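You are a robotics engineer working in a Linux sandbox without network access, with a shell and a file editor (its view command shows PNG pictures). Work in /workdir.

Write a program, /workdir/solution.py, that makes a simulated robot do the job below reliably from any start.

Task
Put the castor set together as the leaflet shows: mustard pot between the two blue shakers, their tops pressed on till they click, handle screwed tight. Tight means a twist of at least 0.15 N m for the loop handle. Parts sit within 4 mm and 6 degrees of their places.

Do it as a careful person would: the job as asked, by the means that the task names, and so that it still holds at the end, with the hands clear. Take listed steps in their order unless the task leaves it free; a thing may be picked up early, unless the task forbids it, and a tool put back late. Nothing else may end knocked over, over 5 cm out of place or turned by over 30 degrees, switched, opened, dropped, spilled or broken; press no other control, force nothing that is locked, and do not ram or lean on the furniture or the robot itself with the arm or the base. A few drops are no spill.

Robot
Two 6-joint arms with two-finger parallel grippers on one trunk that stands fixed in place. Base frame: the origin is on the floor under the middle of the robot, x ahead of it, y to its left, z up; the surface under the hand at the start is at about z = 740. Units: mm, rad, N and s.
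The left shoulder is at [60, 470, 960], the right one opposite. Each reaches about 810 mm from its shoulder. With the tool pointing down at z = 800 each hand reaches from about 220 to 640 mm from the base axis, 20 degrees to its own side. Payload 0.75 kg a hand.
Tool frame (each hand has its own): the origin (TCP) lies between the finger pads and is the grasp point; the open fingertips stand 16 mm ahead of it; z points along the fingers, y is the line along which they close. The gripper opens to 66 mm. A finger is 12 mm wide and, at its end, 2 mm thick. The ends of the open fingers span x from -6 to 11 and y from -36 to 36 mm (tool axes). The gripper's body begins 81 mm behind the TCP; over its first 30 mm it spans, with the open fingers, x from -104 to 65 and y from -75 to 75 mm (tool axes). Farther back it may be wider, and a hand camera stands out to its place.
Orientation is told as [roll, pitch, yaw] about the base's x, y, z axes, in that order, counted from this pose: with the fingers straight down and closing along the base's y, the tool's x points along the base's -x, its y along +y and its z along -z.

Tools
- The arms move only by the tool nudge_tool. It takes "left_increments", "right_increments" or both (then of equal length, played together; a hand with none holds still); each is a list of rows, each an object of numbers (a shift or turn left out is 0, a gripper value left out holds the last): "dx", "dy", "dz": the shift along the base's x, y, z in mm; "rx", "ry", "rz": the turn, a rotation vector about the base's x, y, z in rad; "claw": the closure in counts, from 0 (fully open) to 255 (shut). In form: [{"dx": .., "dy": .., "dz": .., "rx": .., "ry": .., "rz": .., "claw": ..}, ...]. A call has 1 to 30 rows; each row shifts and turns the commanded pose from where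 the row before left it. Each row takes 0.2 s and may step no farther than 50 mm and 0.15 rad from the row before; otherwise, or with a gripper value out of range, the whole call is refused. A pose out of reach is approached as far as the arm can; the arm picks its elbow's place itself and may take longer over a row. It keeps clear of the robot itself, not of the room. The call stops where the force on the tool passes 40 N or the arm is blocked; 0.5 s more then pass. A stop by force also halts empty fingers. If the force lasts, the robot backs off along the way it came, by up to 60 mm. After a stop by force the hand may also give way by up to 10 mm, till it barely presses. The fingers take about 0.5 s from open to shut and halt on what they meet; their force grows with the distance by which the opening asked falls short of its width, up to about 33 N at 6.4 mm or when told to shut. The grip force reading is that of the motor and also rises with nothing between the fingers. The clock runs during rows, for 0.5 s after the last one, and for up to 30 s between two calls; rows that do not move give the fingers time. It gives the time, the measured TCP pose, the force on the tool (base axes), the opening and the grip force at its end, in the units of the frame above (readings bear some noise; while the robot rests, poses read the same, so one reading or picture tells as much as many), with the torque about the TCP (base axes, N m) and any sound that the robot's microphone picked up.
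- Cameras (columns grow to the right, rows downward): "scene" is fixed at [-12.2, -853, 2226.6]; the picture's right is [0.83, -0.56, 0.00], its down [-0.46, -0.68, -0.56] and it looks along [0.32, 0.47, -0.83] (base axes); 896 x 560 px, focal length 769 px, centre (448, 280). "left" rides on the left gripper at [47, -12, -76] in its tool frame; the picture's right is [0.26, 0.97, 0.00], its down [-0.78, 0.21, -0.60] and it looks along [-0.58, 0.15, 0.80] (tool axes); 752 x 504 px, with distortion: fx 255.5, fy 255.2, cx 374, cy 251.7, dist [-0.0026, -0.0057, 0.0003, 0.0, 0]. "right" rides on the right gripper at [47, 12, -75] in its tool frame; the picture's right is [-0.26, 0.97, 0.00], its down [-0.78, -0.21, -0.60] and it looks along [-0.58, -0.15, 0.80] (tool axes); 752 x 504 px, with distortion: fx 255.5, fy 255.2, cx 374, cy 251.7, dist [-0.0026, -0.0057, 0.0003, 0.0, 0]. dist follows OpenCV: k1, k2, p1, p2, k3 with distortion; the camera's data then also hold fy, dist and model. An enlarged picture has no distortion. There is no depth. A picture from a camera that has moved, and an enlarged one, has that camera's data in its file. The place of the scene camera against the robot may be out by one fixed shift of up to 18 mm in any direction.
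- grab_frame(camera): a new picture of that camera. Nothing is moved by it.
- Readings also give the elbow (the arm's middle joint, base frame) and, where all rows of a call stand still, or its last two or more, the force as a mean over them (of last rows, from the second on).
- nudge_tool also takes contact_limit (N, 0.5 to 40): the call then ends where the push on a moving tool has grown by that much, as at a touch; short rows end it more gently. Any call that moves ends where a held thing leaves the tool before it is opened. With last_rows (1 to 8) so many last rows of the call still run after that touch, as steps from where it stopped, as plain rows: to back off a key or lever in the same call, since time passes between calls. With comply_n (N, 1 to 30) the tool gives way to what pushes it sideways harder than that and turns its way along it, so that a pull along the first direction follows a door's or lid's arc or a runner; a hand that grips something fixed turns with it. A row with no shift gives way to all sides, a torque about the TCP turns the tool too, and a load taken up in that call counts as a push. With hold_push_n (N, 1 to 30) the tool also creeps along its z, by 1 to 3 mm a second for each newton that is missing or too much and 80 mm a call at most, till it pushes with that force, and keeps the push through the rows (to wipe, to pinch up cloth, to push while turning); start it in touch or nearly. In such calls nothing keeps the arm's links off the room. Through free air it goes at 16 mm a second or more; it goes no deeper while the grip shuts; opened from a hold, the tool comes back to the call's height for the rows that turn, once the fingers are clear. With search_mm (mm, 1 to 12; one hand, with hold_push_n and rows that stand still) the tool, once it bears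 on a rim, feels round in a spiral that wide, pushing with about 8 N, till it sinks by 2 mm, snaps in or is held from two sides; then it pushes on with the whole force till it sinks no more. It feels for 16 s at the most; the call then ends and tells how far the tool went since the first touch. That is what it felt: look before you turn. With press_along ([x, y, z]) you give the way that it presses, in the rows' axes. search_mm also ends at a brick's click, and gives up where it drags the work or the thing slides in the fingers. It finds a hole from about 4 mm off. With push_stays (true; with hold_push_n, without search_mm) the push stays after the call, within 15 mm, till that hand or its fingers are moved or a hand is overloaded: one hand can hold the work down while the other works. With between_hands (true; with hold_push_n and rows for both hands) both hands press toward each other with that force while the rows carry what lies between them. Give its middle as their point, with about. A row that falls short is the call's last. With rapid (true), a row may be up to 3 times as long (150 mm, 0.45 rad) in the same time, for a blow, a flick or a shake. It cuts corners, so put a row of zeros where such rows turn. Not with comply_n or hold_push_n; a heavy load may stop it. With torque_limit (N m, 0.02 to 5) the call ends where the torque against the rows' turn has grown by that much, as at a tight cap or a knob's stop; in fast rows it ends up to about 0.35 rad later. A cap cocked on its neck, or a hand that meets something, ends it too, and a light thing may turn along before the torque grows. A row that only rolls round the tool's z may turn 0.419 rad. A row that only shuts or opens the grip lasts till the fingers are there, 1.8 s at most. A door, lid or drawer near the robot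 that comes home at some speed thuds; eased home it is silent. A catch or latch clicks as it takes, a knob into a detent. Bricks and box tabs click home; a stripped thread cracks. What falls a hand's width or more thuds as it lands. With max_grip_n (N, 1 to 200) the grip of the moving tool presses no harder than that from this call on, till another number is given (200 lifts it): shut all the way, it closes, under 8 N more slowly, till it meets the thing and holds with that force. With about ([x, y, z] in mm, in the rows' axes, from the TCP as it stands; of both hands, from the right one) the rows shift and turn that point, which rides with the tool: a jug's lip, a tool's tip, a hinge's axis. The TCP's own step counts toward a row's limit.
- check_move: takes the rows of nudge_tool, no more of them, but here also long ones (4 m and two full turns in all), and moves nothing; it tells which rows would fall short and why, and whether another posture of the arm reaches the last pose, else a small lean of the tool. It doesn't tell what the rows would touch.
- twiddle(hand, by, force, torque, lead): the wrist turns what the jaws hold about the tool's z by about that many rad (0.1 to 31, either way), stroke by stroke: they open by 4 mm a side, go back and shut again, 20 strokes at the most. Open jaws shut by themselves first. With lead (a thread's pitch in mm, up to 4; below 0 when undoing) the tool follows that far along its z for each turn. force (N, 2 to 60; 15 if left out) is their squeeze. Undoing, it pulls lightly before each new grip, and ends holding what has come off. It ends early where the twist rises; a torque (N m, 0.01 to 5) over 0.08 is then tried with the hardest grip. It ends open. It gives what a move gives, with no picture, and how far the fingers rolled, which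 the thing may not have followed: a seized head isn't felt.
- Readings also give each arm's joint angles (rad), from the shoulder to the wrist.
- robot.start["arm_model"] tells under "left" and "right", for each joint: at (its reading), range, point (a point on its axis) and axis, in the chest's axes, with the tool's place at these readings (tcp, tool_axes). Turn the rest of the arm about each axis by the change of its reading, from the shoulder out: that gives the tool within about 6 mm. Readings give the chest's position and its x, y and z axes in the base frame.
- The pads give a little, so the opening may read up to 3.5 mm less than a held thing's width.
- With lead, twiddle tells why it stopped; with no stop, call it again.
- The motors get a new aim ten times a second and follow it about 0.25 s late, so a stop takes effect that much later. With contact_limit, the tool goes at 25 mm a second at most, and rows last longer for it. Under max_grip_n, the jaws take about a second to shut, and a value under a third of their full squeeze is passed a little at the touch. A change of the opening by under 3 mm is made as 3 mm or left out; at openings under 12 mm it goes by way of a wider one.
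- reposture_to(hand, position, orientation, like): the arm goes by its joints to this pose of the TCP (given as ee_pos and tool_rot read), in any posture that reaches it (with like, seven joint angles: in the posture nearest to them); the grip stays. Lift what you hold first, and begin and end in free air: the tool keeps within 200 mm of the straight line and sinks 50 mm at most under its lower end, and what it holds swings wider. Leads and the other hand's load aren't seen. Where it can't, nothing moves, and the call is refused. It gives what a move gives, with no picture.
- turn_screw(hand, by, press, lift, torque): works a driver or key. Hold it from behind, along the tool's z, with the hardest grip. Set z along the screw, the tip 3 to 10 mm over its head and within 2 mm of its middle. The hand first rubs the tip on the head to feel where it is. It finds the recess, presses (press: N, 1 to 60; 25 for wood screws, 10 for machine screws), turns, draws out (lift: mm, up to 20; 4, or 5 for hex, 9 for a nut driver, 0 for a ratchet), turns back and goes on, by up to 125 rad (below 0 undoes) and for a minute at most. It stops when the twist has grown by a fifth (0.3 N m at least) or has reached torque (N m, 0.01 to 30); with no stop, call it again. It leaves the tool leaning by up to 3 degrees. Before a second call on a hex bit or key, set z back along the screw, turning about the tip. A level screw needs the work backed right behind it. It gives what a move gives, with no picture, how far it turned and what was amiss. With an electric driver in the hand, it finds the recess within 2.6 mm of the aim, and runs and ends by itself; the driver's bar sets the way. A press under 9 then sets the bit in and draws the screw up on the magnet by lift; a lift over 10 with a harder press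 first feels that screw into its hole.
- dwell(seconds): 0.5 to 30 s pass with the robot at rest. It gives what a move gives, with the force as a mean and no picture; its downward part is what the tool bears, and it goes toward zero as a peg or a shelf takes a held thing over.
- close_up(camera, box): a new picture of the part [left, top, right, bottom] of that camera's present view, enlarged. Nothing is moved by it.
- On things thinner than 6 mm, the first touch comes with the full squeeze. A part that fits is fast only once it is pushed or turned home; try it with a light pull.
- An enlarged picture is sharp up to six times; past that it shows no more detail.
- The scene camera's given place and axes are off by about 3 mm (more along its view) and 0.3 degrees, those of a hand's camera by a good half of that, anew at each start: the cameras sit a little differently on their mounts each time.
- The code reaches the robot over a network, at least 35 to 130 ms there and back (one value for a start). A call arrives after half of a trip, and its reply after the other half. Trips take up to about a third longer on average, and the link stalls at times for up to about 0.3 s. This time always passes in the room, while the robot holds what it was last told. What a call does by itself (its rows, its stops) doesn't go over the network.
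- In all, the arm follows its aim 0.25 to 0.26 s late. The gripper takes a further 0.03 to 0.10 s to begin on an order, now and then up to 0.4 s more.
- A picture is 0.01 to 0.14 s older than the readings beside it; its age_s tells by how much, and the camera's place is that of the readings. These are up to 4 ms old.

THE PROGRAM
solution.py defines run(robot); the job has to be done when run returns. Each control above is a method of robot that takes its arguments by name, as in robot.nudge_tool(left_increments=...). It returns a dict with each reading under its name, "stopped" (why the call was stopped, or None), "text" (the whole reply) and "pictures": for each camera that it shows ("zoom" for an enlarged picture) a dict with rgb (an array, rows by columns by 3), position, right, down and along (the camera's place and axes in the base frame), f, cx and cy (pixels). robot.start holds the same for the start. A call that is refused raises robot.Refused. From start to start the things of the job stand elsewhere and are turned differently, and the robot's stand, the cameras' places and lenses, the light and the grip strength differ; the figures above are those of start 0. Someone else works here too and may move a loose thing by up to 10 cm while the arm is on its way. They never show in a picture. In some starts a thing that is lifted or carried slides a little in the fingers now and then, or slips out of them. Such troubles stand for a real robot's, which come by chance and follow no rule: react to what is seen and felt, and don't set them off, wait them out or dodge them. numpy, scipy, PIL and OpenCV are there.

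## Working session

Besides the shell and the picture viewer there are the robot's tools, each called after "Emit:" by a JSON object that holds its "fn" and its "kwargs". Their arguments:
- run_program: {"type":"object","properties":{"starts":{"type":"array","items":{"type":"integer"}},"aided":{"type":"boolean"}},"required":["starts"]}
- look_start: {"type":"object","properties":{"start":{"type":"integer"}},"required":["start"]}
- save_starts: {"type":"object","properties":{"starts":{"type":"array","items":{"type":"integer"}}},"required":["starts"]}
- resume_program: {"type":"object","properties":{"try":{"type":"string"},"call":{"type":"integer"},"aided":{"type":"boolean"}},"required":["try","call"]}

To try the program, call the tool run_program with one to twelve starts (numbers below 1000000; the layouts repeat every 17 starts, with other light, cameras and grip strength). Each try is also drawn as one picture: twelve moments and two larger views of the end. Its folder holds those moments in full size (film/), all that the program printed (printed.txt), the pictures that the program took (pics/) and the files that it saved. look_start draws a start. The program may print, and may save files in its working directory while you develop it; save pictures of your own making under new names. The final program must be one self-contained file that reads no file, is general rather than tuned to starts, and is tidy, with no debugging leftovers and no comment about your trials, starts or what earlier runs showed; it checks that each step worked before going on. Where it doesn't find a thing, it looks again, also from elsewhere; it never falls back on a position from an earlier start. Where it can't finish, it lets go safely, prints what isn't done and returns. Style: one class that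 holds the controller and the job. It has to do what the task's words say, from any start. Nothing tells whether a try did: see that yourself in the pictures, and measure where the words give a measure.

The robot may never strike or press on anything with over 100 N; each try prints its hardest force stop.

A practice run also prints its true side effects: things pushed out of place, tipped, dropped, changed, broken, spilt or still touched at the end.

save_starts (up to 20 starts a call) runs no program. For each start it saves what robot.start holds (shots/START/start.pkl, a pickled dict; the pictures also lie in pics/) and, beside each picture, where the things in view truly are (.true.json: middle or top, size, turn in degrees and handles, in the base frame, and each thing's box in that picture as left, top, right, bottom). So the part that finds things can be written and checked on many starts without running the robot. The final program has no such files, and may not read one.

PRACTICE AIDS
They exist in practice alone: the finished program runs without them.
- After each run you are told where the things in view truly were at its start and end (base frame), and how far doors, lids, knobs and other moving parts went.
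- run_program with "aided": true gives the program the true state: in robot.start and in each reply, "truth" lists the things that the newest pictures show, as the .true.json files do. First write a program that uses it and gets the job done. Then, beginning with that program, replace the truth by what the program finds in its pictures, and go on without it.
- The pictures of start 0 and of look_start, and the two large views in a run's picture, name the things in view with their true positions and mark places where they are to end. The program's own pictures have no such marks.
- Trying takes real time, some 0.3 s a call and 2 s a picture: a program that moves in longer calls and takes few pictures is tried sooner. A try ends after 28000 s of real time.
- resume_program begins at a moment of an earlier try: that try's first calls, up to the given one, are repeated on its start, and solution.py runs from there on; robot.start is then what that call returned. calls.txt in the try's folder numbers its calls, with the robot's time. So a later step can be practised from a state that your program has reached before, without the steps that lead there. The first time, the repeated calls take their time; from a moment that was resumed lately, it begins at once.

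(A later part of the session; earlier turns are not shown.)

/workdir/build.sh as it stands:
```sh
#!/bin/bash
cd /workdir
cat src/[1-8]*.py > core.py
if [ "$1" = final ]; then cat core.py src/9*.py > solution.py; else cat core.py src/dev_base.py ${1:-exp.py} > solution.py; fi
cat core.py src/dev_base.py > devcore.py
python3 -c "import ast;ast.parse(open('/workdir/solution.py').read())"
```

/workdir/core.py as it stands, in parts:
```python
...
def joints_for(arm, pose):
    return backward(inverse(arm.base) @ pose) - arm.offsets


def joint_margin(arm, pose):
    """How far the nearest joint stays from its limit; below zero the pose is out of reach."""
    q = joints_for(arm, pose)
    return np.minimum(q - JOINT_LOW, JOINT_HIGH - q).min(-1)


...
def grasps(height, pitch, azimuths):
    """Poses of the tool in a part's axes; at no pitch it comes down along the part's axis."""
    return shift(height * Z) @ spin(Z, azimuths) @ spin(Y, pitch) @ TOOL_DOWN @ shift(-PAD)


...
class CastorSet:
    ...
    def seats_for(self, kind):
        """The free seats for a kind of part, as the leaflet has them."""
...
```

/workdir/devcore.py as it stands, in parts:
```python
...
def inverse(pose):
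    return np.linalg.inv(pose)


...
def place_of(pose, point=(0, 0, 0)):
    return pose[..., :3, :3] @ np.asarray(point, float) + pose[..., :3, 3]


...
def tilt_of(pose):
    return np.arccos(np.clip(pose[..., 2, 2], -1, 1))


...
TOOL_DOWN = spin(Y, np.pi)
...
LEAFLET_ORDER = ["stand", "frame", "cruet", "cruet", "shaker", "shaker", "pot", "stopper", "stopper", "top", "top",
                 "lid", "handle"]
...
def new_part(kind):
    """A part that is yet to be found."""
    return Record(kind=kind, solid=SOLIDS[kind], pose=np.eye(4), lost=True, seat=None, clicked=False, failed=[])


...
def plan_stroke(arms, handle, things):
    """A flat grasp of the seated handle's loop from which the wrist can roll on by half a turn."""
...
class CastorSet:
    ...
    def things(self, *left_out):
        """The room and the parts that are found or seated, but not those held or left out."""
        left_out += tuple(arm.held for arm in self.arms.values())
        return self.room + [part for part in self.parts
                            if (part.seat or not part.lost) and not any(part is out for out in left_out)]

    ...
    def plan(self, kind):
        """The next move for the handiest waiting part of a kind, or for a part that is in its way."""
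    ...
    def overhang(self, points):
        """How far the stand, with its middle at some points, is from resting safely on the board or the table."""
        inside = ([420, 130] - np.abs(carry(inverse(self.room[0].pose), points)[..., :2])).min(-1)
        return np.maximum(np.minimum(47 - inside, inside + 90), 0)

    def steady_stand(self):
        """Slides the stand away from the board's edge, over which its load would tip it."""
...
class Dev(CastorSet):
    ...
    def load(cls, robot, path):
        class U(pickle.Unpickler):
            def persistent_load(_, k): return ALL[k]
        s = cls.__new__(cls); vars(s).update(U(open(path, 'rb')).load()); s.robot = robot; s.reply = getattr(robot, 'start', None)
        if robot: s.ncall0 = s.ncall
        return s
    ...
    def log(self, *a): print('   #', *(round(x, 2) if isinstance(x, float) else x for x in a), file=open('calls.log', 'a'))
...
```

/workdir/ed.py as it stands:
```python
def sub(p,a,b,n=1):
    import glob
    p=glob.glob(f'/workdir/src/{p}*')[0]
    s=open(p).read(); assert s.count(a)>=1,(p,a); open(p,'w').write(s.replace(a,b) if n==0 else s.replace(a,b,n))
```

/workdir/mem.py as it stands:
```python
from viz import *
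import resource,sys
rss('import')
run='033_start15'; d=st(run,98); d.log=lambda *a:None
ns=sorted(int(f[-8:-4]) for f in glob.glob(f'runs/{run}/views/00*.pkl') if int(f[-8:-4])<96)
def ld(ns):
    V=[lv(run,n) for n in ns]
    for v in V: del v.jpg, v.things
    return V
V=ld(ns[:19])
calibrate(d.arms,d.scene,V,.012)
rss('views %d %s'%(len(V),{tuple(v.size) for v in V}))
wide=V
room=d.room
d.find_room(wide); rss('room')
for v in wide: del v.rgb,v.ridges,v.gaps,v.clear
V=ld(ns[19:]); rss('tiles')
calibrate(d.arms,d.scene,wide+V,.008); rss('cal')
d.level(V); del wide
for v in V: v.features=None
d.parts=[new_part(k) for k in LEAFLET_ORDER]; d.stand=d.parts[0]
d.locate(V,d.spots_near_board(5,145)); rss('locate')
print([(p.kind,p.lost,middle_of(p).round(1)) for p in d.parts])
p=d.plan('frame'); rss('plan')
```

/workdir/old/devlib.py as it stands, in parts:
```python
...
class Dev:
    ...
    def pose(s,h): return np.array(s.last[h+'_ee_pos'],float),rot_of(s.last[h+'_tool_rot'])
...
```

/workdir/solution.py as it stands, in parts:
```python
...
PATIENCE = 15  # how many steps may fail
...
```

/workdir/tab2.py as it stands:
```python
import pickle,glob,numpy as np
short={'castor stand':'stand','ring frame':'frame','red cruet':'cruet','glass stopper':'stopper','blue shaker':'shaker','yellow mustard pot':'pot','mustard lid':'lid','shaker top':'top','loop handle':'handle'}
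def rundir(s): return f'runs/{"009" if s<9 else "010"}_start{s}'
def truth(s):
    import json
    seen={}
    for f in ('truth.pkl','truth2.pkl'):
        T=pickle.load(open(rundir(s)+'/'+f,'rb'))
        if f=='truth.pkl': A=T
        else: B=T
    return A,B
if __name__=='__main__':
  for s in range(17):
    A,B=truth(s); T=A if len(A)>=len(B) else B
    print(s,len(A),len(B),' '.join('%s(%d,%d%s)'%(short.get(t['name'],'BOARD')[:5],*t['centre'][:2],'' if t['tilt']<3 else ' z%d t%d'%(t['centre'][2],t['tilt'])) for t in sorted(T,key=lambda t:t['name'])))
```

```bash
cd /workdir && python3 - <<'E'
from ed import sub
sub('65','''            free = [] if part.seat else self.seats_for(part.kind)
            places = [part.pose] if part.seat else [seat.host.pose @ seat.pose for seat in free]
''','''            places = [seat.host.pose @ seat.pose for seat in self.seats_for(part.kind) if not part.seat]
            places += [part.pose] if part is self.handle else []
''')
sub('50','LEAST_RATE = 0.22, 0.3, 0.25','LEAST_RATE = 0.22, 0.3, 0.4')
sub('80','except (RuntimeError, self.robot.Refused) as trouble:','except Exception as trouble:')
sub('80','self.log("TROUBLE", trouble)','self.log("TROUBLE", trouble, self.trace(trouble))')
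sub('80','with suppress(RuntimeError, self.robot.Refused):','with suppress(Exception):')
sub('dev','''    def true(self''','''    def trace(self, e):
        import traceback
        if self.ncall > 1700: self.patience = 0
        return '' if type(e) is RuntimeError else traceback.format_exc()
    def true(self''')
sub('dev',"'cpu', round(time.process_time()))","'cpu', round(time.process_time()), 'MB', __import__('resource').getrusage(0).ru_maxrss // 1024, time.strftime('%H:%M'))")
E
./build.sh; cat dry.py why.py; python3 tab2.py | cut -c1-250
```

```text
# dry run of the planner on the old detection states
from devcore import *
ORDER='frame cruet cruet shaker shaker pot stopper stopper top top lid handle'.split()
for s in map(int,sys.argv[1:] or range(17)):
    d=Dev.load(None,f'st/det{s}.pkl'); d.log=lambda *a:None; t0=time.time(); out=[]
    for p in d.parts: p.seat=None
    for kind in ORDER:
        for k in range(4):
            try: plan=d.plan(kind)
            except RuntimeError: out.append(kind[:3].upper()+'-FAIL'); break
            plan.part.pose=plan.put@inverse(plan.grasp); plan.part.seat=plan.place.seat
            if k==0: out.append(kind[:3]+(':%.1f'%plan.cost if plan.cost>1.5 else ''))
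            out[-1]+=' %s%d'%(plan.arm.hand[0].upper(),round(np.degrees(plan.pitch)))+('' if plan.part.seat else '>'+('l' if tilt_of(plan.part.pose)>1 else ''))
            if plan.part.seat: break
    print(s,'%ds'%(time.time()-t0),'|'.join(out),flush=True)
from devcore import *
for s in map(int,sys.argv[2:]):
    d=Dev.load(None,f'st/det{s}.pkl')
    for p in d.parts: p.seat=None
    sup=[t for t in d.room if t.solid is not LEAFLET]
    for p in d.parts:
        if p.kind!=sys.argv[1]: continue
        print(s,middle_of(p),'axis',p.pose[:3,2],'dist',[round(length((middle_of(p)-a.shoulder)[:2])) for a in d.arms.values()],'leaflet gap',clearance([d.room[1]],carry(p.pose,p.solid.hull),99).min().round())
        for name,th in (('all',d.loose_things(p)),('leaflet only',[d.room[1]]),('none',[])):
          out=[]
          for a in d.arms.values():
            for h,w,sides in GRIPS[p.kind]:
                for pitch in np.r_[PITCHES,-PITCHES[1:]]:
                    T=p.pose@grasps(h,pitch,sides); c=working_costs(a,T,w+12,new_place(p.pose),th,sup)
                    for o,l in ((w+10,1),(w,-1.5)): c[clearance([p],carry(T,hand_points(o)),5).min(1)<l]=np.inf
                    if np.isfinite(c.min()): out.append('%s%d/%d:%.1f'%(a.hand[0],h,round(np.degrees(pitch)),c.min()))
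          print('   ',name,len(out),*out[:14])
          if out: break
0 14 13 shake(521,-128) shake(507,-181) stand(468,8) stopp(576,-382) stopp(649,-194) handl(456,384 z757 t94) lid(667,-140 z760 t28) BOARD(508,17) cruet(726,-341 z759 t90) cruet(405,-216) frame(455,204) top(452,-134) top(458,-204) pot(610,-270)
1 14 13 shake(527,-87) shake(529,-157) stand(484,53) stopp(487,-441 z749 t89) stopp(668,-169) handl(521,383 z757 t94) lid(402,-101) BOARD(523,58) cruet(608,-155) cruet(638,117) frame(512,257) top(457,-89) top(459,-159) pot(613,-250)
2 14 13 shake(531,-178) shake(533,-248) stand(469,-32) stopp(647,-142) stopp(669,-219) handl(517,312) lid(466,-354) BOARD(527,-33) cruet(588,-397) cruet(663,-284) frame(481,180) top(461,-180) top(463,-250) pot(610,-326)
3 14 13 shake(568,-189) shake(567,-259) stand(451,-59) stopp(598,-429 z758 t89) stopp(645,-287) handl(571,301) lid(625,-102) BOARD(569,-44) cruet(658,-192) cruet(634,-30) frame(565,156) top(498,-188) top(484,-278) pot(645,-348)
4 14 13 shake(564,-169) shake(583,-224) stand(459,-33) stopp(465,-207) stopp(664,-395) handl(522,318 z757 t94) lid(655,-222) BOARD(561,-10) cruet(689,-92) cruet(787,-305 z760 t90) frame(590,185) top(506,-161) top(513,-231) pot(666,-296)
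5 14 13 shake(501,-131) shake(498,-201) stand(499,14) stopp(637,-258) stopp(616,-195) handl(536,340 z757 t94) lid(474,-420 z760 t26) BOARD(509,13) cruet(556,-166) cruet(674,-341 z760 t90) frame(514,213) top(431,-128) top(428,-197) pot(568,-285)
6 14 13 shake(515,-32) shake(507,-108) stand(492,107) stopp(544,-263 z758 t89) stopp(632,-145) handl(494,503 z756 t95) lid(438,-188) BOARD(502,107) cruet(592,-40) cruet(677,31 z783 t50) frame(417,309) top(436,-40) top(437,-110) pot(570,-196)
7 14 13 shake(534,-95) shake(534,-165) stand(467,93) stopp(595,-379) stopp(479,-211) handl(548,412 z757 t94) lid(407,-72) BOARD(534,50) cruet(598,-315) cruet(663,-163) frame(601,291) top(464,-95) top(464,-165) pot(608,-245)
8 14 13 shake(535,-156) shake(537,-226) stand(403,-22) stopp(481,-284) stopp(591,-397) handl(536,403 z755 t96) lid(549,-16) BOARD(532,-11) cruet(655,168) cruet(650,1) frame(486,217) top(465,-158) top(467,-228) pot(600,-289)
9 14 13 shake(565,2) shake(553,-87) stand(535,141) stopp(556,-189) stopp(575,-268) handl(531,486) lid(413,-88 z760 t41) BOARD(545,141) cruet(671,79) cruet(651,-23) frame(531,341) top(481,-6) top(484,-76) pot(632,-150)
10 14 13 shake(532,-99) shake(527,-188) stand(513,27) stopp(575,-384) stopp(537,-306) handl(501,411 z756 t93) lid(469,-297) BOARD(523,27) cruet(711,-143 z777 t64) cruet(629,-351) frame(503,268) top(456,-119) top(457,-189) pot(604,-266)
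11 14 13 shake(543,-93) shake(545,-163) stand(413,50) stopp(608,-367) stopp(649,-167) handl(543,378 z757 t94) lid(689,-240 z760 t31) BOARD(541,52) cruet(718,161 z782 t54) cruet(589,29) frame(533,251) top(473,-94) top(485,-173) pot(609,-262)
12 14 13 shake(541,-96) shake(540,-166) stand(534,49) stopp(428,-154) stopp(555,-301) handl(536,440 z757 t94) lid(405,-398) BOARD(544,49) cruet(355,82 z760 t90) cruet(715,-121 z781 t55) frame(514,274) top(471,-95) top(470,-165) pot(629,-232)
13 14 13 shake(526,-167) shake(531,-237) stand(506,-23) stopp(499,-299) stopp(527,-438) handl(489,403 z753 t87) lid(635,-405) BOARD(516,-23) cruet(690,127 z778 t61) cruet(629,-157) frame(511,224) top(463,-162) top(461,-242) pot(597,-329)
14 14 13 shake(532,-70) shake(527,-140) stand(531,75) stopp(564,-307) stopp(529,-385 z749 t89) handl(576,449 z757 t94) lid(625,-317) BOARD(541,75) cruet(538,-205) cruet(651,-151) frame(557,273) top(473,-53) top(458,-135) pot(597,-224)
15 14 13 shake(548,-305) shake(547,-375) stand(516,-177) stopp(644,-306) stopp(474,-659 z749 t89) handl(565,266 z755 t96) lid(404,-323 z760 t28) BOARD(551,-160) cruet(449,-432) cruet(672,-163) frame(512,56) top(478,-303) top(477,-373) pot(631,-461)
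16 14 13 shake(502,-200) shake(502,-281) stand(546,-65) stopp(621,-203) stopp(552,-430) handl(455,313 z757 t95) lid(602,-419) BOARD(487,-66) cruet(492,-350) cruet(622,-266) frame(468,133) top(409,-206) top(432,-286) pot(582,-355)
```

```bash
cd /workdir && cat > dry.py <<'E'
# dry run of the planner on the old detection states
from devcore import *
def state(s):
    d=Dev.load(None,f'st/det{s}.pkl'); d.log=lambda *a:None
    old=d.parts; d.parts=[]
    for k in LEAFLET_ORDER:
        o=next(p for p in old if p.kind==k); old=[p for p in old if p is not o]
        p=new_part(k); p.pose=o.pose; p.lost=False; d.parts.append(p)
    d.stand,d.handle=d.parts[0],d.parts[-1]; d.slides=0; d.chance=np.random.default_rng(0)
    for a in d.arms.values(): a.plan=None
    return d
def dry(d,out):
    if d.overhang(place_of(d.stand.pose))>7:
        def grip(plan): raise StopIteration(plan)
        d.grip=grip
        try: d.steady_stand()
        except StopIteration as e: plan=e.args[0]; out.append('slide %s%s'%(plan.arm.hand[0],(place_of(plan.place.pose)-place_of(d.stand.pose))[:2].round())); d.stand.pose=plan.place.pose
        except RuntimeError: out.append('SLIDE-FAIL')
    for kind in LEAFLET_ORDER[1:]:
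        for k in range(7):
            try: plan=d.plan(kind)
            except RuntimeError: out.append(kind[:3].upper()+'-FAIL'); break
            plan.part.pose=plan.put@inverse(plan.grasp); plan.part.seat=plan.place.seat
            if k==0: out.append(kind[:3]+(':%.1f'%plan.cost if plan.cost>1.5 else ''))
            out[-1]+=' %s%s%d'%('' if plan.part.kind==kind else '['+plan.part.kind+']',plan.arm.hand[0].upper(),round(np.degrees(plan.pitch)))+('' if plan.part.seat else '>'+('l' if tilt_of(plan.part.pose)>1 else ''))
            if plan.part.seat: break
    try: p=plan_stroke(d.arms.values(),d.handle,d.things(d.handle)); out.append('stroke %s %.1f t%d'%(p.arm.hand[0],p.cost,np.degrees(tilt_of(d.handle.pose@p.grasp@TOOL_DOWN))))
    except RuntimeError: out.append('STROKE-FAIL')
if __name__=='__main__':
  for s in map(int,sys.argv[1:] or range(17)):
    d=state(s); t0=time.time(); out=[]; dry(d,out)
    print(s,'%ds'%(time.time()-t0),'|'.join(out),flush=True)
E
export OMP_NUM_THREADS=1 OPENBLAS_NUM_THREADS=1; (python3 dry.py 0 1 2 3 4 5 6 7 > o1.txt 2>&1 &  python3 dry.py 8 9 10 11 12 13 14 15 16 > o2.txt 2>&1; wait); cat o1.txt o2.txt
```

```text
0 2s fra L30|cru R-20|cru:4.6 R-120>l R-40|sha:1.5 R-20|sha:3.0 R30|pot R-40|sto R-20|sto R-30|top R-20|top:2.3 R30|lid:5.1 R-60> L-30|han L40|stroke l 1.4 t22
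1 3s fra L-20|cru L-40|cru R-30|sha:1.6 R-20|sha:4.0 R10> L-20|pot R-40|sto R40|sto:6.6 R90>l L-90|top R-20|top:3.3 R0> L-20|lid R-40|han:4.5 L-70> L-20|stroke l 1.1 t20
2 0s fra L-30|cru R30|cru R10|sha R-20|sha:2.1 R-20|pot R-30|sto R-30|sto R40|top R-20|top R-20|lid R-30|han L-30|stroke r 1.1 t20
3 2s slide r[36.  0.]|fra L-40|cru R-40|cru R-50|sha R-10|sha R-20|pot R20|sto R-30|sto:6.2 R-90>l R40|top R10|top R-20|lid R-50|han L-40|stroke r 1.1 t17
4 2s slide r[24.  0.]|fra L-30|cru R-60|cru [pot]R30> R-140>l R40|sha R10|sha:1.8 R-40|pot L-20|sto R-20|sto R-30|top R10|top R-40|lid R-30|han:3.8 L-70|stroke r 1.3 t20
5 3s fra L-30|cru R-20|cru:4.5 R120>l R-40|sha:2.6 R30|sha:3.7 R0> L-10|pot:2.9 R10> L-30|sto R-20|sto R-30|top R-50|top:3.1 R0> L-10|lid:2.7 R10> L-30|han L50|stroke l 1.6 t28
6 4s fra L-10|cru R-40|CRU-FAIL|sha:1.5 R-70|sha:4.1 R30> L-70|pot:2.6 R-10> L0|sto:2.0 R-90|STO-FAIL|top R-50|top L-50|lid:2.5 R0> L0|han L40|stroke l 0.8 t14
7 1s fra L-10|cru R-30|cru R-40|sha:1.6 R-60|sha:3.3 R10> L0|pot:2.8 R20> L-10|sto R-30|sto R-40|top R-50|top:2.0 L40|lid L30|han L-60|stroke l 0.5 t8
8 1s slide l[44. 48.]|fra L-20|cru:1.9 R-60|cru L-40|sha R-10|sha:1.6 R-60|pot R-20|sto R-30|sto R-40|top R-10|top R-50|lid R-50|han L60|stroke l 1.0 t17
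9 2s fra L-10|cru:2.5 R-60|cru L-60|sha:3.3 L-60|sha:4.6 R-40> L-30|pot:2.9 R-30> L-20|sto R-60|sto R-60|top L30|top L-40|lid L30|han L20|stroke l 0.8 t14
10 2s fra L-30|cru R-30|cru:7.4 R-100>l L40|sha:1.9 R-50|sha:3.9 R10> L-70|pot:3.2 R-10> L-40|sto R-30|sto R-40|top R-50|top:2.2 L-60|lid R-50|han L40|stroke l 1.5 t25
11 2s slide l[48.  0.]|fra L-20|cru L-50|cru:5.1 L-110>l R40|sha:1.6 R-60|sha:3.6 R-10> L10|pot R-40|sto R40|sto R40|top R30|top:3.2 R0> L10|lid:4.0 R-70> R-40|han:2.4 L-80|stroke l 0.9 t14
12 4s fra L-30|cru L60|cru [pot]R-20> R-100>l L40|sha:1.6 R-60|sha:6.4 R-20> L30|pot R50|sto R-50|sto:2.7 R0> L30|top R-30|top:5.4 R-60|lid R-40|han:3.5 L50> L-30|stroke l 1.8 t28
13 1s fra L-40|cru R-30|cru:4.9 L-110>l R40|sha:2.0 R30|sha:2.0 R30|pot:3.4 R10> L40|sto R-20|sto R-20|top R30|top R30|lid:1.5 R40|han:1.6 L-60|stroke r 1.6 t28
14 2s fra L30|cru R-40|cru R-40|sha:2.6 L-70|sha:4.3 R-10> L-40|pot:3.0 R20> L30|sto R-40|sto R-80|top L-50|top:2.9 L-50|lid:2.7 R-10> L30|han L50|stroke l 1.4 t22
15 1s fra R-50|cru R0|cru R-50|sha R10|sha R-10|pot R-20|sto R-20|sto R-80|top R10|top R-10|lid R-20|han:5.0 L-70> R-30|stroke r 0.5 t8
16 1s fra L-50|cru R20|cru R30|sha R-70|sha:4.1 R0> L-60|pot R-40|sto R20|sto R30|top R30|top:3.6 R0> L-50|lid R-50|han L-70|stroke r 1.7 t28
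```

```bash
cd /workdir && sed -i '1s/.*/from dry import */; s/    d=Dev.load(None,f.st\/det{s}.pkl.)/    d=state(s)/' why.py && export OMP_NUM_THREADS=1 OPENBLAS_NUM_THREADS=1; python3 why.py cruet 6; cat > t.py <<'E'
from dry import *
d=state(6); p=[p for p in d.parts if p.kind=='cruet' and tilt_of(p.pose)>.3][0]
print(place_of(p.pose),p.pose[:3,2]*100)
for a in d.arms.values():
  for h in (10,22,35,50):
    best=[]
    for pitch in np.radians(np.arange(-150,151,5)):
        T=p.pose@grasps(h,pitch,np.radians(np.arange(0,360,5))); m=joint_margin(a,T); i=m.argmax()
        best.append((m[i],np.degrees(pitch),i*5,joints_for(a,T[i]),T[i][:3,2],T[i][:3,1]))
    best.sort(key=lambda b:-b[0]); np.set_printoptions(precision=2)
    print(a.hand,h,*best[0])
E
python3 t.py; ls shots/6; ls start0/pics
```

```text
6 [597.  -42.1 796. ] axis [0. 0. 1.] dist [742, 687] leaflet gap 73.0
    all 20 l82/50:3.6 l82/60:0.9 l82/-50:2.9 l82/-60:1.0 r50/30:4.0 r50/40:0.4 r50/50:0.2 r50/-30:2.7 r50/-40:2.3 r50/-50:0.6 r82/30:5.3 r82/40:0.4 r82/50:0.2 r82/60:0.3
6 [682.6  28.6 784. ] axis [0.8 0.  0.6] dist [763, 798] leaflet gap -1.0
    all 0
    leaflet only 0
    none 0
[646.9  28.1 754. ] [76.6  1.  64.3]
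left 10 0.012059105912944235 -95.0 180 [-0.62  1.21  0.8  -0.4   0.24 -0.08] [ 0.61 -0.54 -0.58] [ 0.34  0.84 -0.42]
left 22 0.005753835458962908 100.0 355 [-0.6   1.22  0.84 -1.35  0.17 -2.28] [ 0.64 -0.6  -0.48] [-0.39 -0.79  0.47]
left 35 -0.010824917470958484 105.00000000000001 5 [-0.66  1.24  0.77  0.91  0.16  1.76] [ 0.75 -0.45 -0.49] [-0.29 -0.89  0.36]
left 50 -0.03376323170080919 105.00000000000001 355 [-0.59  1.26  0.74 -1.44  0.13 -2.2 ] [ 0.69 -0.59 -0.42] [-0.39 -0.79  0.47]
right 10 -0.1587737808743166 105.00000000000001 70 [ 0.7   1.38  0.56  0.13  0.08 -2.75] [ 0.69  0.59 -0.43] [ 0.4  -0.79 -0.46]
right 22 -0.19418483661302122 110.0 70 [ 0.7   1.42  0.51 -1.11  0.04 -1.51] [ 0.74  0.57 -0.36] [ 0.4  -0.79 -0.46]
right 35 -0.21485718287102062 -95.0 190 [ 0.88  1.44  0.21 -0.87  1.41  1.1 ] [ 0.66 -0.38 -0.65] [ 0.24  0.92 -0.3 ]
right 50 -0.21485718287102062 -100.0 195 [ 0.87  1.44  0.21 -0.9   1.28  1.11] [ 0.74 -0.3  -0.61] [ 0.19  0.95 -0.24]
pics
start.pkl
000_left.json
000_left.png
000_right.json
000_right.png
000_scene.json
000_scene.png
```

```bash
cd /workdir && python3 - <<'E'
from ed import sub
sub('dev','if self.ncall > 1700: self.patience = 0','if self.ncall > 1250 or self.patience < PATIENCE - 4: self.patience = 0')
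E
./build.sh; export OMP_NUM_THREADS=1 OPENBLAS_NUM_THREADS=1; python3 mem.py | cut -c1-300; rm -rf runs/033_start8/pics; python3 -m pyflakes solution.py 2>&1 | head
```

```text
import 117 107 private 62 0.4
views 19 {(np.int64(752), np.int64(503)), (np.int64(896), np.int64(560))} 266 189 private 137 4.3
room 266 200 private 147 7.0
tiles 266 265 private 213 7.9
cal 329 252 private 199 16.4
locate 329 287 private 233 41.8
[('stand', False, array([ 518.9, -176.6,  787.3])), ('frame', False, array([514.4,  55.9, 761.2])), ('cruet', False, array([ 675.3, -161.5,  795.2])), ('cruet', False, array([ 452.3, -431.8,  796. ])), ('shaker', False, array([ 549.9, -374.4,  786.2])), ('shaker', False, array([ 551.4, -304.2,  785.
plan 329 287 private 233 41.8
python3.13: No module named pyflakes
```

Emit:
{"fn": "run_program", "kwargs": {"starts": [17,18,19,37,21,22,24,26,27,28,29,30]}}

```text
start 17: the program ran to its end; ended at 1560 s after 1018 calls; force stops 0; side effects: none; picture: runs/034_start17/film.png
truly, at the start (base frame, mm): castor stand middle [468.0, 8.0, 787.0], turned 86.0 degrees; ring frame middle [455.0, 204.0, 761.0], turned 89.0 degrees; red cruet middle [726.0, -341.0, 759.0], turned 98.0 degrees; glass stopper middle [576.0, -382.0, 769.0], turned -137.0 degrees; red cruet middle [405.0, -216.0, 795.0], turned -109.0 degrees; glass stopper middle [649.0, -194.0, 769.0], turned -71.0 degrees; blue shaker middle [521.0, -128.0, 786.0], turned -85.0 degrees; blue shaker middle [507.0, -181.0, 786.0], turned -174.0 degrees; yellow mustard pot middle [610.0, -270.0, 778.0], turned -85.0 degrees; mustard lid middle [667.0, -140.0, 760.0], turned -32.0 degrees; shaker top middle [452.0, -134.0, 760.0], turned -85.0 degrees; shaker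 top middle [458.0, -204.0, 760.0], turned -85.0 degrees; loop handle middle [456.0, 384.0, 757.0], turned -50.0 degrees; purple felt board middle [508.0, 17.0, 752.0], turned -85.0 degrees
truly, at the end (base frame, mm): castor stand middle [471.0, 9.0, 787.0], turned 85.0 degrees; ring frame middle [470.0, 14.0, 803.0], turned -162.0 degrees; red cruet middle [414.0, 8.0, 809.0], turned 72.0 degrees; glass stopper middle [453.0, -47.0, 863.0], turned -98.0 degrees; red cruet middle [452.0, -46.0, 809.0], turned 26.0 degrees; glass stopper middle [414.0, 7.0, 863.0], turned -24.0 degrees; blue shaker middle [517.0, -26.0, 800.0], turned -124.0 degrees; blue shaker middle [455.0, 62.0, 800.0], turned -35.0 degrees; yellow mustard pot middle [516.0, 41.0, 792.0], turned 10.0 degrees; mustard lid middle [516.0, 42.0, 830.0], turned 126.0 degrees; shaker top middle [517.0, -26.0, 839.0], turned 168.0 degrees; shaker top middle [455.0, 62.0, 839.0], turned 70.0 degrees; loop handle middle [471.0, 9.0, 871.0], turned -34.0 degrees
The castor set is put together.

start 18: the program ran to its end; ended at 1704 s after 1128 calls; force stops 0; side effects: none; picture: runs/034_start18/film.png
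truly, at the start (base frame, mm): castor stand middle [484.0, 52.0, 787.0], turned -165.0 degrees; ring frame middle [512.0, 257.0, 761.0], turned -88.0 degrees; red cruet middle [608.0, -155.0, 795.0], turned -12.0 degrees; glass stopper middle [487.0, -441.0, 749.0], turned -170.0 degrees; red cruet middle [638.0, 116.0, 795.0], turned -46.0 degrees; glass stopper middle [668.0, -169.0, 760.0], turned -118.0 degrees; blue shaker middle [527.0, -88.0, 786.0], turned -88.0 degrees; blue shaker middle [529.0, -158.0, 786.0], turned -88.0 degrees; yellow mustard pot middle [613.0, -250.0, 778.0], turned 21.0 degrees; mustard lid middle [402.0, -101.0, 765.0], turned -172.0 degrees; shaker top middle [457.0, -89.0, 760.0], turned -88.0 degrees; shaker top middle [459.0, -159.0, 760.0], turned -88.0 degrees; loop handle middle [522.0, 383.0, 757.0], turned -93.0 degrees; purple felt board middle [523.0, 57.0, 752.0], turned -88.0 degrees
truly, at the end (base frame, mm): castor stand middle [492.0, 52.0, 787.0], turned -169.0 degrees; ring frame middle [490.0, 47.0, 803.0], turned -21.0 degrees; red cruet middle [473.0, 0.0, 809.0], turned -3.0 degrees; glass stopper middle [473.0, 0.0, 863.0], turned -95.0 degrees; red cruet middle [434.0, 55.0, 809.0], turned -35.0 degrees; glass stopper middle [434.0, 55.0, 863.0], turned -135.0 degrees; blue shaker middle [535.0, 16.0, 800.0], turned -93.0 degrees; blue shaker middle [477.0, 106.0, 800.0], turned -173.0 degrees; yellow mustard pot middle [539.0, 83.0, 792.0], turned 100.0 degrees; mustard lid middle [539.0, 82.0, 830.0], turned 159.0 degrees; shaker top middle [535.0, 16.0, 839.0], turned -98.0 degrees; shaker top middle [477.0, 106.0, 839.0], turned 77.0 degrees; loop handle middle [492.0, 52.0, 871.0], turned -35.0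 degrees
Trouble: the right arm was stopped: stopped in row 6 (right hand): the held thing left the tool; the commanded pose is now the measured one
Trouble: the stand is no longer where it was
The castor set is put together.

start 19: the program ran to its end; ended at 1446 s after 964 calls; force stops 0; side effects: none; picture: runs/034_start19/film.png
truly, at the start (base frame, mm): castor stand middle [469.0, -32.0, 787.0], turned 11.0 degrees; ring frame middle [481.0, 180.0, 761.0], turned -95.0 degrees; red cruet middle [588.0, -397.0, 795.0], turned 62.0 degrees; glass stopper middle [647.0, -142.0, 769.0], turned -109.0 degrees; red cruet middle [663.0, -284.0, 795.0], turned -83.0 degrees; glass stopper middle [669.0, -219.0, 760.0], turned -147.0 degrees; blue shaker middle [531.0, -178.0, 786.0], turned -88.0 degrees; blue shaker middle [533.0, -248.0, 786.0], turned -88.0 degrees; yellow mustard pot middle [610.0, -326.0, 778.0], turned -88.0 degrees; mustard lid middle [466.0, -354.0, 765.0], turned -124.0 degrees; shaker top middle [461.0, -180.0, 760.0], turned -88.0 degrees; shaker top middle [463.0, -250.0, 760.0], turned -88.0 degrees; loop handle middle [517.0, 312.0, 805.0], turned -88.0 degrees; purple felt board middle [527.0, -33.0, 752.0], turned -88.0 degrees
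truly, at the end (base frame, mm): castor stand middle [468.0, -26.0, 787.0], turned 7.0 degrees; ring frame middle [466.0, -22.0, 803.0], turned -152.0 degrees; red cruet middle [460.0, -82.0, 809.0], turned 42.0 degrees; glass stopper middle [413.0, -37.0, 863.0], turned 180.0 degrees; red cruet middle [412.0, -36.0, 809.0], turned -110.0 degrees; glass stopper middle [461.0, -82.0, 863.0], turned -121.0 degrees; blue shaker middle [441.0, 24.0, 800.0], turned -22.0 degrees; blue shaker middle [518.0, -52.0, 800.0], turned -1.0 degrees; yellow mustard pot middle [507.0, 13.0, 792.0], turned -102.0 degrees; mustard lid middle [508.0, 14.0, 830.0], turned 11.0 degrees; shaker top middle [518.0, -52.0, 839.0], turned -118.0 degrees; shaker top middle [442.0, 23.0, 840.0], turned 65.0 degrees; loop handle middle [468.0, -26.0, 871.0], turned -146.0 degrees
Trouble: the stand is no longer where it was
The castor set is put together.

start 37: the program ran to its end; ended at 1196 s after 856 calls; force stops 0; side effects: none; picture: runs/034_start37/film.png
truly, at the start (base frame, mm): castor stand middle [451.0, -59.0, 787.0], turned -87.0 degrees; ring frame middle [565.0, 156.0, 761.0], turned -90.0 degrees; red cruet middle [658.0, -192.0, 795.0], turned -16.0 degrees; glass stopper middle [598.0, -429.0, 758.0], turned -92.0 degrees; red cruet middle [634.0, -30.0, 795.0], turned -129.0 degrees; glass stopper middle [645.0, -287.0, 769.0], turned -97.0 degrees; blue shaker middle [568.0, -189.0, 786.0], turned -90.0 degrees; blue shaker middle [567.0, -259.0, 786.0], turned -90.0 degrees; yellow mustard pot middle [645.0, -348.0, 778.0], turned 57.0 degrees; mustard lid middle [625.0, -102.0, 765.0], turned 3.0 degrees; shaker top middle [498.0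, -188.0, 760.0], turned -90.0 degrees; shaker top middle [484.0, -278.0, 760.0], turned -126.0 degrees; loop handle middle [571.0, 301.0, 805.0], turned -90.0 degrees; purple felt board middle [569.0, -44.0, 752.0], turned -90.0 degrees
truly, at the end (base frame, mm): castor stand middle [485.0, -59.0, 787.0], turned -88.0 degrees; ring frame middle [482.0, -56.0, 803.0], turned -144.0 degrees; red cruet middle [452.0, -15.0, 809.0], turned -33.0 degrees; glass stopper middle [519.0, -15.0, 863.0], turned -84.0 degrees; red cruet middle [519.0, -14.0, 809.0], turned -121.0 degrees; glass stopper middle [452.0, -15.0, 863.0], turned -72.0 degrees; blue shaker middle [431.0, -79.0, 800.0], turned -73.0 degrees; blue shaker middle [541.0, -78.0, 800.0], turned -78.0 degrees; yellow mustard pot middle [486.0, -118.0, 792.0], turned 109.0 degrees; mustard lid middle [486.0, -119.0, 830.0], turned 36.0 degrees; shaker top middle [541.0, -78.0, 839.0], turned -131.0 degrees; shaker top middle [431.0, -79.0, 839.0], turned -143.0 degrees; loop handle middle [485.0, -59.0, 871.0], turned 156.0 degrees
The castor set is put together.

start 21: the program ran to its end; ended at 1459 s after 996 calls; force stops 0; side effects: none; picture: runs/034_start21/film.png
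truly, at the start (base frame, mm): castor stand middle [459.0, -32.0, 787.0], turned 100.0 degrees; ring frame middle [590.0, 185.0, 761.0], turned -88.0 degrees; red cruet middle [689.0, -92.0, 795.0], turned 60.0 degrees; glass stopper middle [465.0, -207.0, 769.0], turned 117.0 degrees; red cruet middle [787.0, -305.0, 760.0], turned -82.0 degrees; glass stopper middle [665.0, -395.0, 769.0], turned -55.0 degrees; blue shaker middle [564.0, -169.0, 786.0], turned -92.0 degrees; blue shaker middle [583.0, -224.0, 786.0], turned -84.0 degrees; yellow mustard pot middle [666.0, -295.0, 778.0], turned -84.0 degrees; mustard lid middle [655.0, -222.0, 765.0], turned 173.0 degrees; shaker top middle [506.0, -161.0, 760.0], turned -84.0 degrees; shaker top middle [514.0, -231.0, 760.0], turned -84.0 degrees; loop handle middle [522.0, 318.0, 757.0], turned 62.0 degrees; purple felt board middle [561.0, -10.0, 752.0], turned -84.0 degrees
truly, at the end (base frame, mm): castor stand middle [475.0, -16.0, 787.0], turned 103.0 degrees; ring frame middle [470.0, -19.0, 803.0], turned -68.0 degrees; red cruet middle [439.0, 27.0, 809.0], turned 103.0 degrees; glass stopper middle [440.0, 27.0, 863.0], turned 177.0 degrees; red cruet middle [423.0, -39.0, 809.0], turned -75.0 degrees; glass stopper middle [423.0, -39.0, 863.0], turned -25.0 degrees; blue shaker middle [506.0, 32.0, 800.0], turned -85.0 degrees; blue shaker middle [480.0, -74.0, 800.0], turned -107.0 degrees; yellow mustard pot middle [530.0, -31.0, 792.0], turned -40.0 degrees; mustard lid middle [531.0, -31.0, 830.0], turned -164.0 degrees; shaker top middle [480.0, -74.0, 839.0], turned -111.0 degrees; shaker top middle [506.0, 32.0, 839.0], turned 5.0 degrees; loop handle middle [475.0, -16.0, 871.0], turned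 -113.0 degrees
Trouble: the top does not sit in its seat
The castor set is put together.

start 22: the program ran to its end; ended at 1516 s after 999 calls; force stops 0; side effects: none; picture: runs/034_start22/film.png
truly, at the start (base frame, mm): castor stand middle [499.0, 14.0, 787.0], turned -93.0 degrees; ring frame middle [514.0, 213.0, 761.0], turned -93.0 degrees; red cruet middle [556.0, -166.0, 795.0], turned 9.0 degrees; glass stopper middle [637.0, -258.0, 760.0], turned 41.0 degrees; red cruet middle [674.0, -341.0, 760.0], turned -98.0 degrees; glass stopper middle [616.0, -195.0, 769.0], turned -62.0 degrees; blue shaker middle [501.0, -131.0, 786.0], turned -93.0 degrees; blue shaker middle [498.0, -201.0, 786.0], turned -93.0 degrees; yellow mustard pot middle [568.0, -285.0, 778.0], turned -93.0 degrees; mustard lid middle [474.0, -420.0, 760.0], turned 16.0 degrees; shaker top middle [431.0, -128.0, 760.0], turned -93.0 degrees; shaker top middle [428.0, -197.0, 760.0], turned -93.0 degrees; loop handle middle [536.0, 340.0, 757.0], turned -50.0 degrees; purple felt board middle [509.0, 13.0, 752.0], turned -93.0 degrees
truly, at the end (base frame, mm): castor stand middle [503.0, 13.0, 787.0], turned -94.0 degrees; ring frame middle [500.0, 7.0, 803.0], turned -26.0 degrees; red cruet middle [478.0, -39.0, 809.0], turned 29.0 degrees; glass stopper middle [478.0, -39.0, 863.0], turned 63.0 degrees; red cruet middle [447.0, 19.0, 809.0], turned -77.0 degrees; glass stopper middle [447.0, 19.0, 863.0], turned -41.0 degrees; blue shaker middle [543.0, -29.0, 800.0], turned 2.0 degrees; blue shaker middle [492.0, 67.0, 800.0], turned -47.0 degrees; yellow mustard pot middle [552.0, 38.0, 792.0], turned -143.0 degrees; mustard lid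 middle [551.0, 37.0, 830.0], turned 179.0 degrees; shaker top middle [543.0, -29.0, 839.0], turned -113.0 degrees; shaker top middle [492.0, 67.0, 839.0], turned -86.0 degrees; loop handle middle [503.0, 13.0, 871.0], turned -38.0 degrees
The castor set is put together.

start 24: the program ran to its end; ended at 1304 s after 892 calls; force stops 4, the hardest at 40 N; side effects: none; picture: runs/034_start24/film.png
truly, at the start (base frame, mm): castor stand middle [467.0, 93.0, 787.0], turned -86.0 degrees; ring frame middle [601.0, 291.0, 761.0], turned 177.0 degrees; red cruet middle [598.0, -315.0, 795.0], turned -100.0 degrees; glass stopper middle [595.0, -379.0, 760.0], turned -147.0 degrees; red cruet middle [663.0, -163.0, 795.0], turned 14.0 degrees; glass stopper middle [479.0, -211.0, 769.0], turned -41.0 degrees; blue shaker middle [534.0, -95.0, 786.0], turned -90.0 degrees; blue shaker middle [534.0, -165.0, 786.0], turned -90.0 degrees; yellow mustard pot middle [608.0, -245.0, 778.0], turned -90.0 degrees; mustard lid middle [407.0, -72.0, 765.0], turned -104.0 degrees; shaker top middle [464.0, -95.0, 760.0], turned -90.0 degrees; shaker top middle [464.0, -165.0, 760.0], turned -90.0 degrees; loop handle middle [548.0, 412.0, 757.0], turned 20.0 degrees; purple felt board middle [534.0, 50.0, 752.0], turned -90.0 degrees
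truly, at the end (base frame, mm): castor stand middle [469.0, 96.0, 787.0], turned -90.0 degrees; ring frame middle [473.0, 98.0, 803.0], turned 121.0 degrees; red cruet middle [413.0, 101.0, 809.0], turned -87.0 degrees; glass stopper middle [414.0, 101.0, 863.0], turned -33.0 degrees; red cruet middle [446.0, 44.0, 809.0], turned 19.0 degrees; glass stopper middle [446.0, 44.0, 863.0], turned 73.0 degrees; blue shaker middle [510.0, 59.0, 800.0], turned -45.0 degrees; blue shaker middle [457.0, 151.0, 800.0], turned 170.0 degrees; yellow mustard pot middle [516.0, 125.0, 792.0], turned 35.0 degrees; mustard lid middle [517.0, 125.0, 830.0], turned -79.0 degrees; shaker top middle [510.0, 59.0, 839.0], turned 4.0 degrees; shaker top middle [457.0, 151.0, 839.0], turned -67.0 degrees; loop handle middle [469.0, 96.0, 875.0], turned -22.0 degrees
Trouble: the frame does not sit in its seat
Trouble: the stand is no longer where it was
Trouble: the stand is no longer where it was
Trouble: the left arm was stopped: stopped in row 3 (left hand): the force on the tool passed its limit at 40 N (the readings are from after the stop); the commanded pose is now the measured one
Trouble: the left arm was stopped: stopped in row 8 (left hand): the force on the tool passed its limit at 40 N (the readings are from after the stop); the commanded pose is now the measured one
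Trouble: the left arm was stopped: stopped in row 5 (left hand): the force on the tool passed its limit at 40 N (the readings are from after the stop); the commanded pose is now the measured one
Not done: the handle is not in its seat; the handle is not tight

start 26: the program ran to its end; ended at 1653 s after 1033 calls; force stops 0; side effects: none; picture: runs/034_start26/film.png
truly, at the start (base frame, mm): castor stand middle [535.0, 141.0, 787.0], turned -88.0 degrees; ring frame middle [531.0, 341.0, 761.0], turned -88.0 degrees; red cruet middle [671.0, 79.0, 795.0], turned 178.0 degrees; glass stopper middle [556.0, -189.0, 769.0], turned -141.0 degrees; red cruet middle [651.0, -23.0, 795.0], turned 113.0 degrees; glass stopper middle [575.0, -268.0, 769.0], turned 26.0 degrees; blue shaker middle [565.0, 2.0, 786.0], turned -3.0 degrees; blue shaker middle [553.0, -87.0, 786.0], turned 70.0 degrees; yellow mustard pot middle [632.0, -150.0, 778.0], turned -88.0 degrees; mustard lid middle [413.0, -88.0, 760.0], turned -163.0 degrees; shaker top middle [481.0, -6.0, 760.0], turned -88.0 degrees; shaker top middle [484.0, -76.0, 760.0], turned -88.0 degrees; loop handle middle [531.0, 486.0, 805.0], turned -88.0 degrees; purple felt board middle [545.0, 141.0, 752.0], turned -88.0 degrees
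truly, at the end (base frame, mm): castor stand middle [535.0, 145.0, 787.0], turned -86.0 degrees; ring frame middle [534.0, 140.0, 803.0], turned -8.0 degrees; red cruet middle [527.0, 89.0, 809.0], turned -153.0 degrees; glass stopper middle [480.0, 136.0, 863.0], turned -49.0 degrees; red cruet middle [480.0, 137.0, 809.0], turned -74.0 degrees; glass stopper middle [527.0, 90.0, 863.0], turned -13.0 degrees; blue shaker middle [587.0, 121.0, 800.0], turned 117.0 degrees; blue shaker middle [510.0, 196.0, 800.0], turned -132.0 degrees; yellow mustard pot middle [575.0, 186.0, 792.0], turned 0.0 degrees; mustard lid middle [576.0, 186.0, 830.0], turned -113.0 degrees; shaker top middle [587.0, 121.0, 840.0], turned -97.0 degrees; shaker top middle [510.0, 196.0, 839.0], turned -130.0 degrees; loop handle middle [535.0, 145.0, 871.0], turned 120.0 degrees
Trouble: the cruet is not in the fingers as it should be
The castor set is put together.

start 27: the program ran to its end; ended at 1525 s after 1003 calls; force stops 0; side effects: none; picture: runs/034_start27/film.png
truly, at the start (base frame, mm): castor stand middle [513.0, 27.0, 787.0], turned -89.0 degrees; ring frame middle [503.0, 268.0, 761.0], turned 45.0 degrees; red cruet middle [711.0, -143.0, 777.0], turned -77.0 degrees; glass stopper middle [575.0, -384.0, 769.0], turned 117.0 degrees; red cruet middle [629.0, -351.0, 795.0], turned 133.0 degrees; glass stopper middle [537.0, -306.0, 769.0], turned 106.0 degrees; blue shaker middle [532.0, -99.0, 786.0], turned 9.0 degrees; blue shaker middle [527.0, -188.0, 786.0], turned -89.0 degrees; yellow mustard pot middle [604.0, -266.0, 778.0], turned -89.0 degrees; mustard lid middle [469.0, -297.0, 765.0], turned -28.0 degrees; shaker top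 middle [456.0, -119.0, 760.0], turned -89.0 degrees; shaker top middle [457.0, -189.0, 760.0], turned -89.0 degrees; loop handle middle [501.0, 411.0, 756.0], turned 20.0 degrees; purple felt board middle [523.0, 27.0, 752.0], turned -89.0 degrees
truly, at the end (base frame, mm): castor stand middle [522.0, 29.0, 787.0], turned -97.0 degrees; ring frame middle [527.0, 28.0, 803.0], turned 89.0 degrees; red cruet middle [475.0, 61.0, 809.0], turned -80.0 degrees; glass stopper middle [475.0, -6.0, 863.0], turned -144.0 degrees; red cruet middle [475.0, -6.0, 809.0], turned 119.0 degrees; glass stopper middle [475.0, 61.0, 863.0], turned -156.0 degrees; blue shaker middle [540.0, 81.0, 800.0], turned 7.0 degrees; blue shaker middle [538.0, -28.0, 800.0], turned 4.0 degrees; yellow mustard pot middle [580.0, 26.0, 792.0], turned -53.0 degrees; mustard lid middle [579.0, 26.0, 830.0], turned -102.0 degrees; shaker top middle [538.0, -28.0, 839.0], turned -118.0 degrees; shaker top middle [540.0, 81.0, 839.0], turned 65.0 degrees; loop handle middle [522.0, 29.0, 871.0], turned -50.0 degrees
The castor set is put together.

start 28: the program ran to its end; ended at 1659 s after 1078 calls; force stops 0; side effects: none; picture: runs/034_start28/film.png
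truly, at the start (base frame, mm): castor stand middle [413.0, 50.0, 787.0], turned -19.0 degrees; ring frame middle [533.0, 251.0, 761.0], turned -89.0 degrees; red cruet middle [718.0, 161.0, 782.0], turned 2.0 degrees; glass stopper middle [608.0, -367.0, 769.0], turned -142.0 degrees; red cruet middle [589.0, 29.0, 795.0], turned 163.0 degrees; glass stopper middle [649.0, -167.0, 769.0], turned -56.0 degrees; blue shaker middle [543.0, -93.0, 786.0], turned -89.0 degrees; blue shaker middle [545.0, -163.0, 786.0], turned -89.0 degrees; yellow mustard pot middle [609.0, -262.0, 778.0], turned 85.0 degrees; mustard lid middle [689.0, -240.0, 760.0], turned 19.0 degrees; shaker top middle [473.0, -94.0, 760.0], turned -89.0 degrees; shaker top middle [485.0, -173.0, 760.0], turned 152.0 degrees; loop handle middle [543.0, 378.0, 757.0], turned 83.0 degrees; purple felt board middle [541.0, 52.0, 752.0], turned -89.0 degrees
truly, at the end (base frame, mm): castor stand middle [463.0, 47.0, 787.0], turned -18.0 degrees; ring frame middle [460.0, 42.0, 803.0], turned -38.0 degrees; red cruet middle [428.0, 2.0, 809.0], turned 3.0 degrees; glass stopper middle [428.0, 2.0, 863.0], turned -53.0 degrees; red cruet middle [411.0, 66.0, 809.0], turned -129.0 degrees; glass stopper middle [411.0, 65.0, 863.0], turned -17.0 degrees; blue shaker middle [465.0, 103.0, 800.0], turned 92.0 degrees; blue shaker middle [495.0, -2.0, 800.0], turned -5.0 degrees; yellow mustard pot middle [518.0, 61.0, 792.0], turned 95.0 degrees; mustard lid middle [517.0, 60.0, 830.0], turned -164.0 degrees; shaker top middle [465.0, 103.0, 840.0], turned -117.0 degrees; shaker top middle [495.0, -2.0, 839.0], turned -102.0 degrees; loop handle middle [463.0, 47.0, 871.0], turned 145.0 degrees
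Trouble: the frame is no longer where it was
Trouble: the left arm was stopped: stopped in row 6 (left hand): the held thing left the tool; the commanded pose is now the measured one
The castor set is put together.

start 29: the program ran to its end; ended at 1636 s after 1081 calls; force stops 0; side effects: none; picture: runs/034_start29/film.png
truly, at the start (base frame, mm): castor stand middle [534.0, 49.0, 787.0], turned -91.0 degrees; ring frame middle [514.0, 274.0, 761.0], turned 172.0 degrees; red cruet middle [355.0, 82.0, 760.0], turned 85.0 degrees; glass stopper middle [428.0, -154.0, 769.0], turned -12.0 degrees; red cruet middle [715.0, -121.0, 781.0], turned 144.0 degrees; glass stopper middle [555.0, -301.0, 769.0], turned 138.0 degrees; blue shaker middle [541.0, -96.0, 786.0], turned -91.0 degrees; blue shaker middle [540.0, -166.0, 786.0], turned -91.0 degrees; yellow mustard pot middle [629.0, -231.0, 778.0], turned 135.0 degrees; mustard lid middle [405.0, -398.0, 756.0], turned -92.0 degrees; shaker top middle [471.0, -95.0, 760.0], turned -91.0 degrees; shaker top middle [470.0, -165.0, 760.0], turned -91.0 degrees; loop handle middle [536.0, 440.0, 757.0], turned -58.0 degrees; purple felt board middle [544.0, 49.0, 752.0], turned -91.0 degrees
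truly, at the end (base frame, mm): castor stand middle [531.0, 51.0, 787.0], turned -91.0 degrees; ring frame middle [528.0, 54.0, 803.0], turned -139.0 degrees; red cruet middle [494.0, 94.0, 809.0], turned -65.0 degrees; glass stopper middle [480.0, 27.0, 863.0], turned -57.0 degrees; red cruet middle [479.0, 28.0, 809.0], turned 155.0 degrees; glass stopper middle [494.0, 94.0, 863.0], turned -109.0 degrees; blue shaker middle [537.0, -7.0, 800.0], turned 1.0 degrees; blue shaker middle [560.0, 99.0, 800.0], turned 62.0 degrees; yellow mustard pot middle [587.0, 36.0, 792.0], turned 154.0 degrees; mustard lid middle [587.0, 36.0, 830.0], turned -162.0 degrees; shaker top middle [537.0, -7.0, 840.0], turned 2.0 degrees; shaker top middle [560.0, 99.0, 839.0], turned 107.0 degrees; loop handle middle [531.0, 51.0, 871.0], turned -105.0 degrees
Trouble: the frame is no longer where it was
Trouble: the shaker is no longer where it was
The castor set is put together.

start 30: the program ran to its end; ended at 1550 s after 994 calls; force stops 0; side effects: none; picture: runs/034_start30/film.png
truly, at the start (base frame, mm): castor stand middle [506.0, -23.0, 787.0], turned -86.0 degrees; ring frame middle [511.0, 224.0, 761.0], turned 179.0 degrees; red cruet middle [690.0, 127.0, 778.0], turned -78.0 degrees; glass stopper middle [499.0, -299.0, 769.0], turned -59.0 degrees; red cruet middle [629.0, -157.0, 795.0], turned 69.0 degrees; blue shaker middle [526.0, -167.0, 786.0], turned -86.0 degrees; blue shaker middle [531.0, -237.0, 786.0], turned -86.0 degrees; yellow mustard pot middle [597.0, -329.0, 778.0], turned 79.0 degrees; mustard lid middle [635.0, -405.0, 765.0], turned 16.0 degrees; shaker top middle [463.0, -162.0, 760.0], turned -71.0 degrees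; shaker top middle [461.0, -242.0, 760.0], turned -86.0 degrees; loop handle middle [489.0, 403.0, 753.0], turned 77.0 degrees; purple felt board middle [516.0, -23.0, 752.0], turned -86.0 degrees
truly, at the end (base frame, mm): castor stand middle [507.0, -25.0, 787.0], turned -87.0 degrees; ring frame middle [511.0, -27.0, 803.0], turned 62.0 degrees; red cruet middle [482.0, 26.0, 809.0], turned -81.0 degrees; red cruet middle [451.0, -32.0, 809.0], turned 78.0 degrees; blue shaker middle [497.0, -80.0, 800.0], turned -18.0 degrees; yellow mustard pot middle [557.0, -52.0, 792.0], turned 53.0 degrees; mustard lid middle [557.0, -51.0, 830.0], turned -14.0 degrees; shaker top middle [546.0, 15.0, 839.0], turned 15.0 degrees; shaker top middle [497.0, -80.0, 839.0], turned -33.0 degrees; loop handle middle [507.0, -25.0, 871.0], turned -20.0 degrees
Trouble: the stand is no longer where it was
Trouble: the stand is no longer where it was
The castor set is put together.
```

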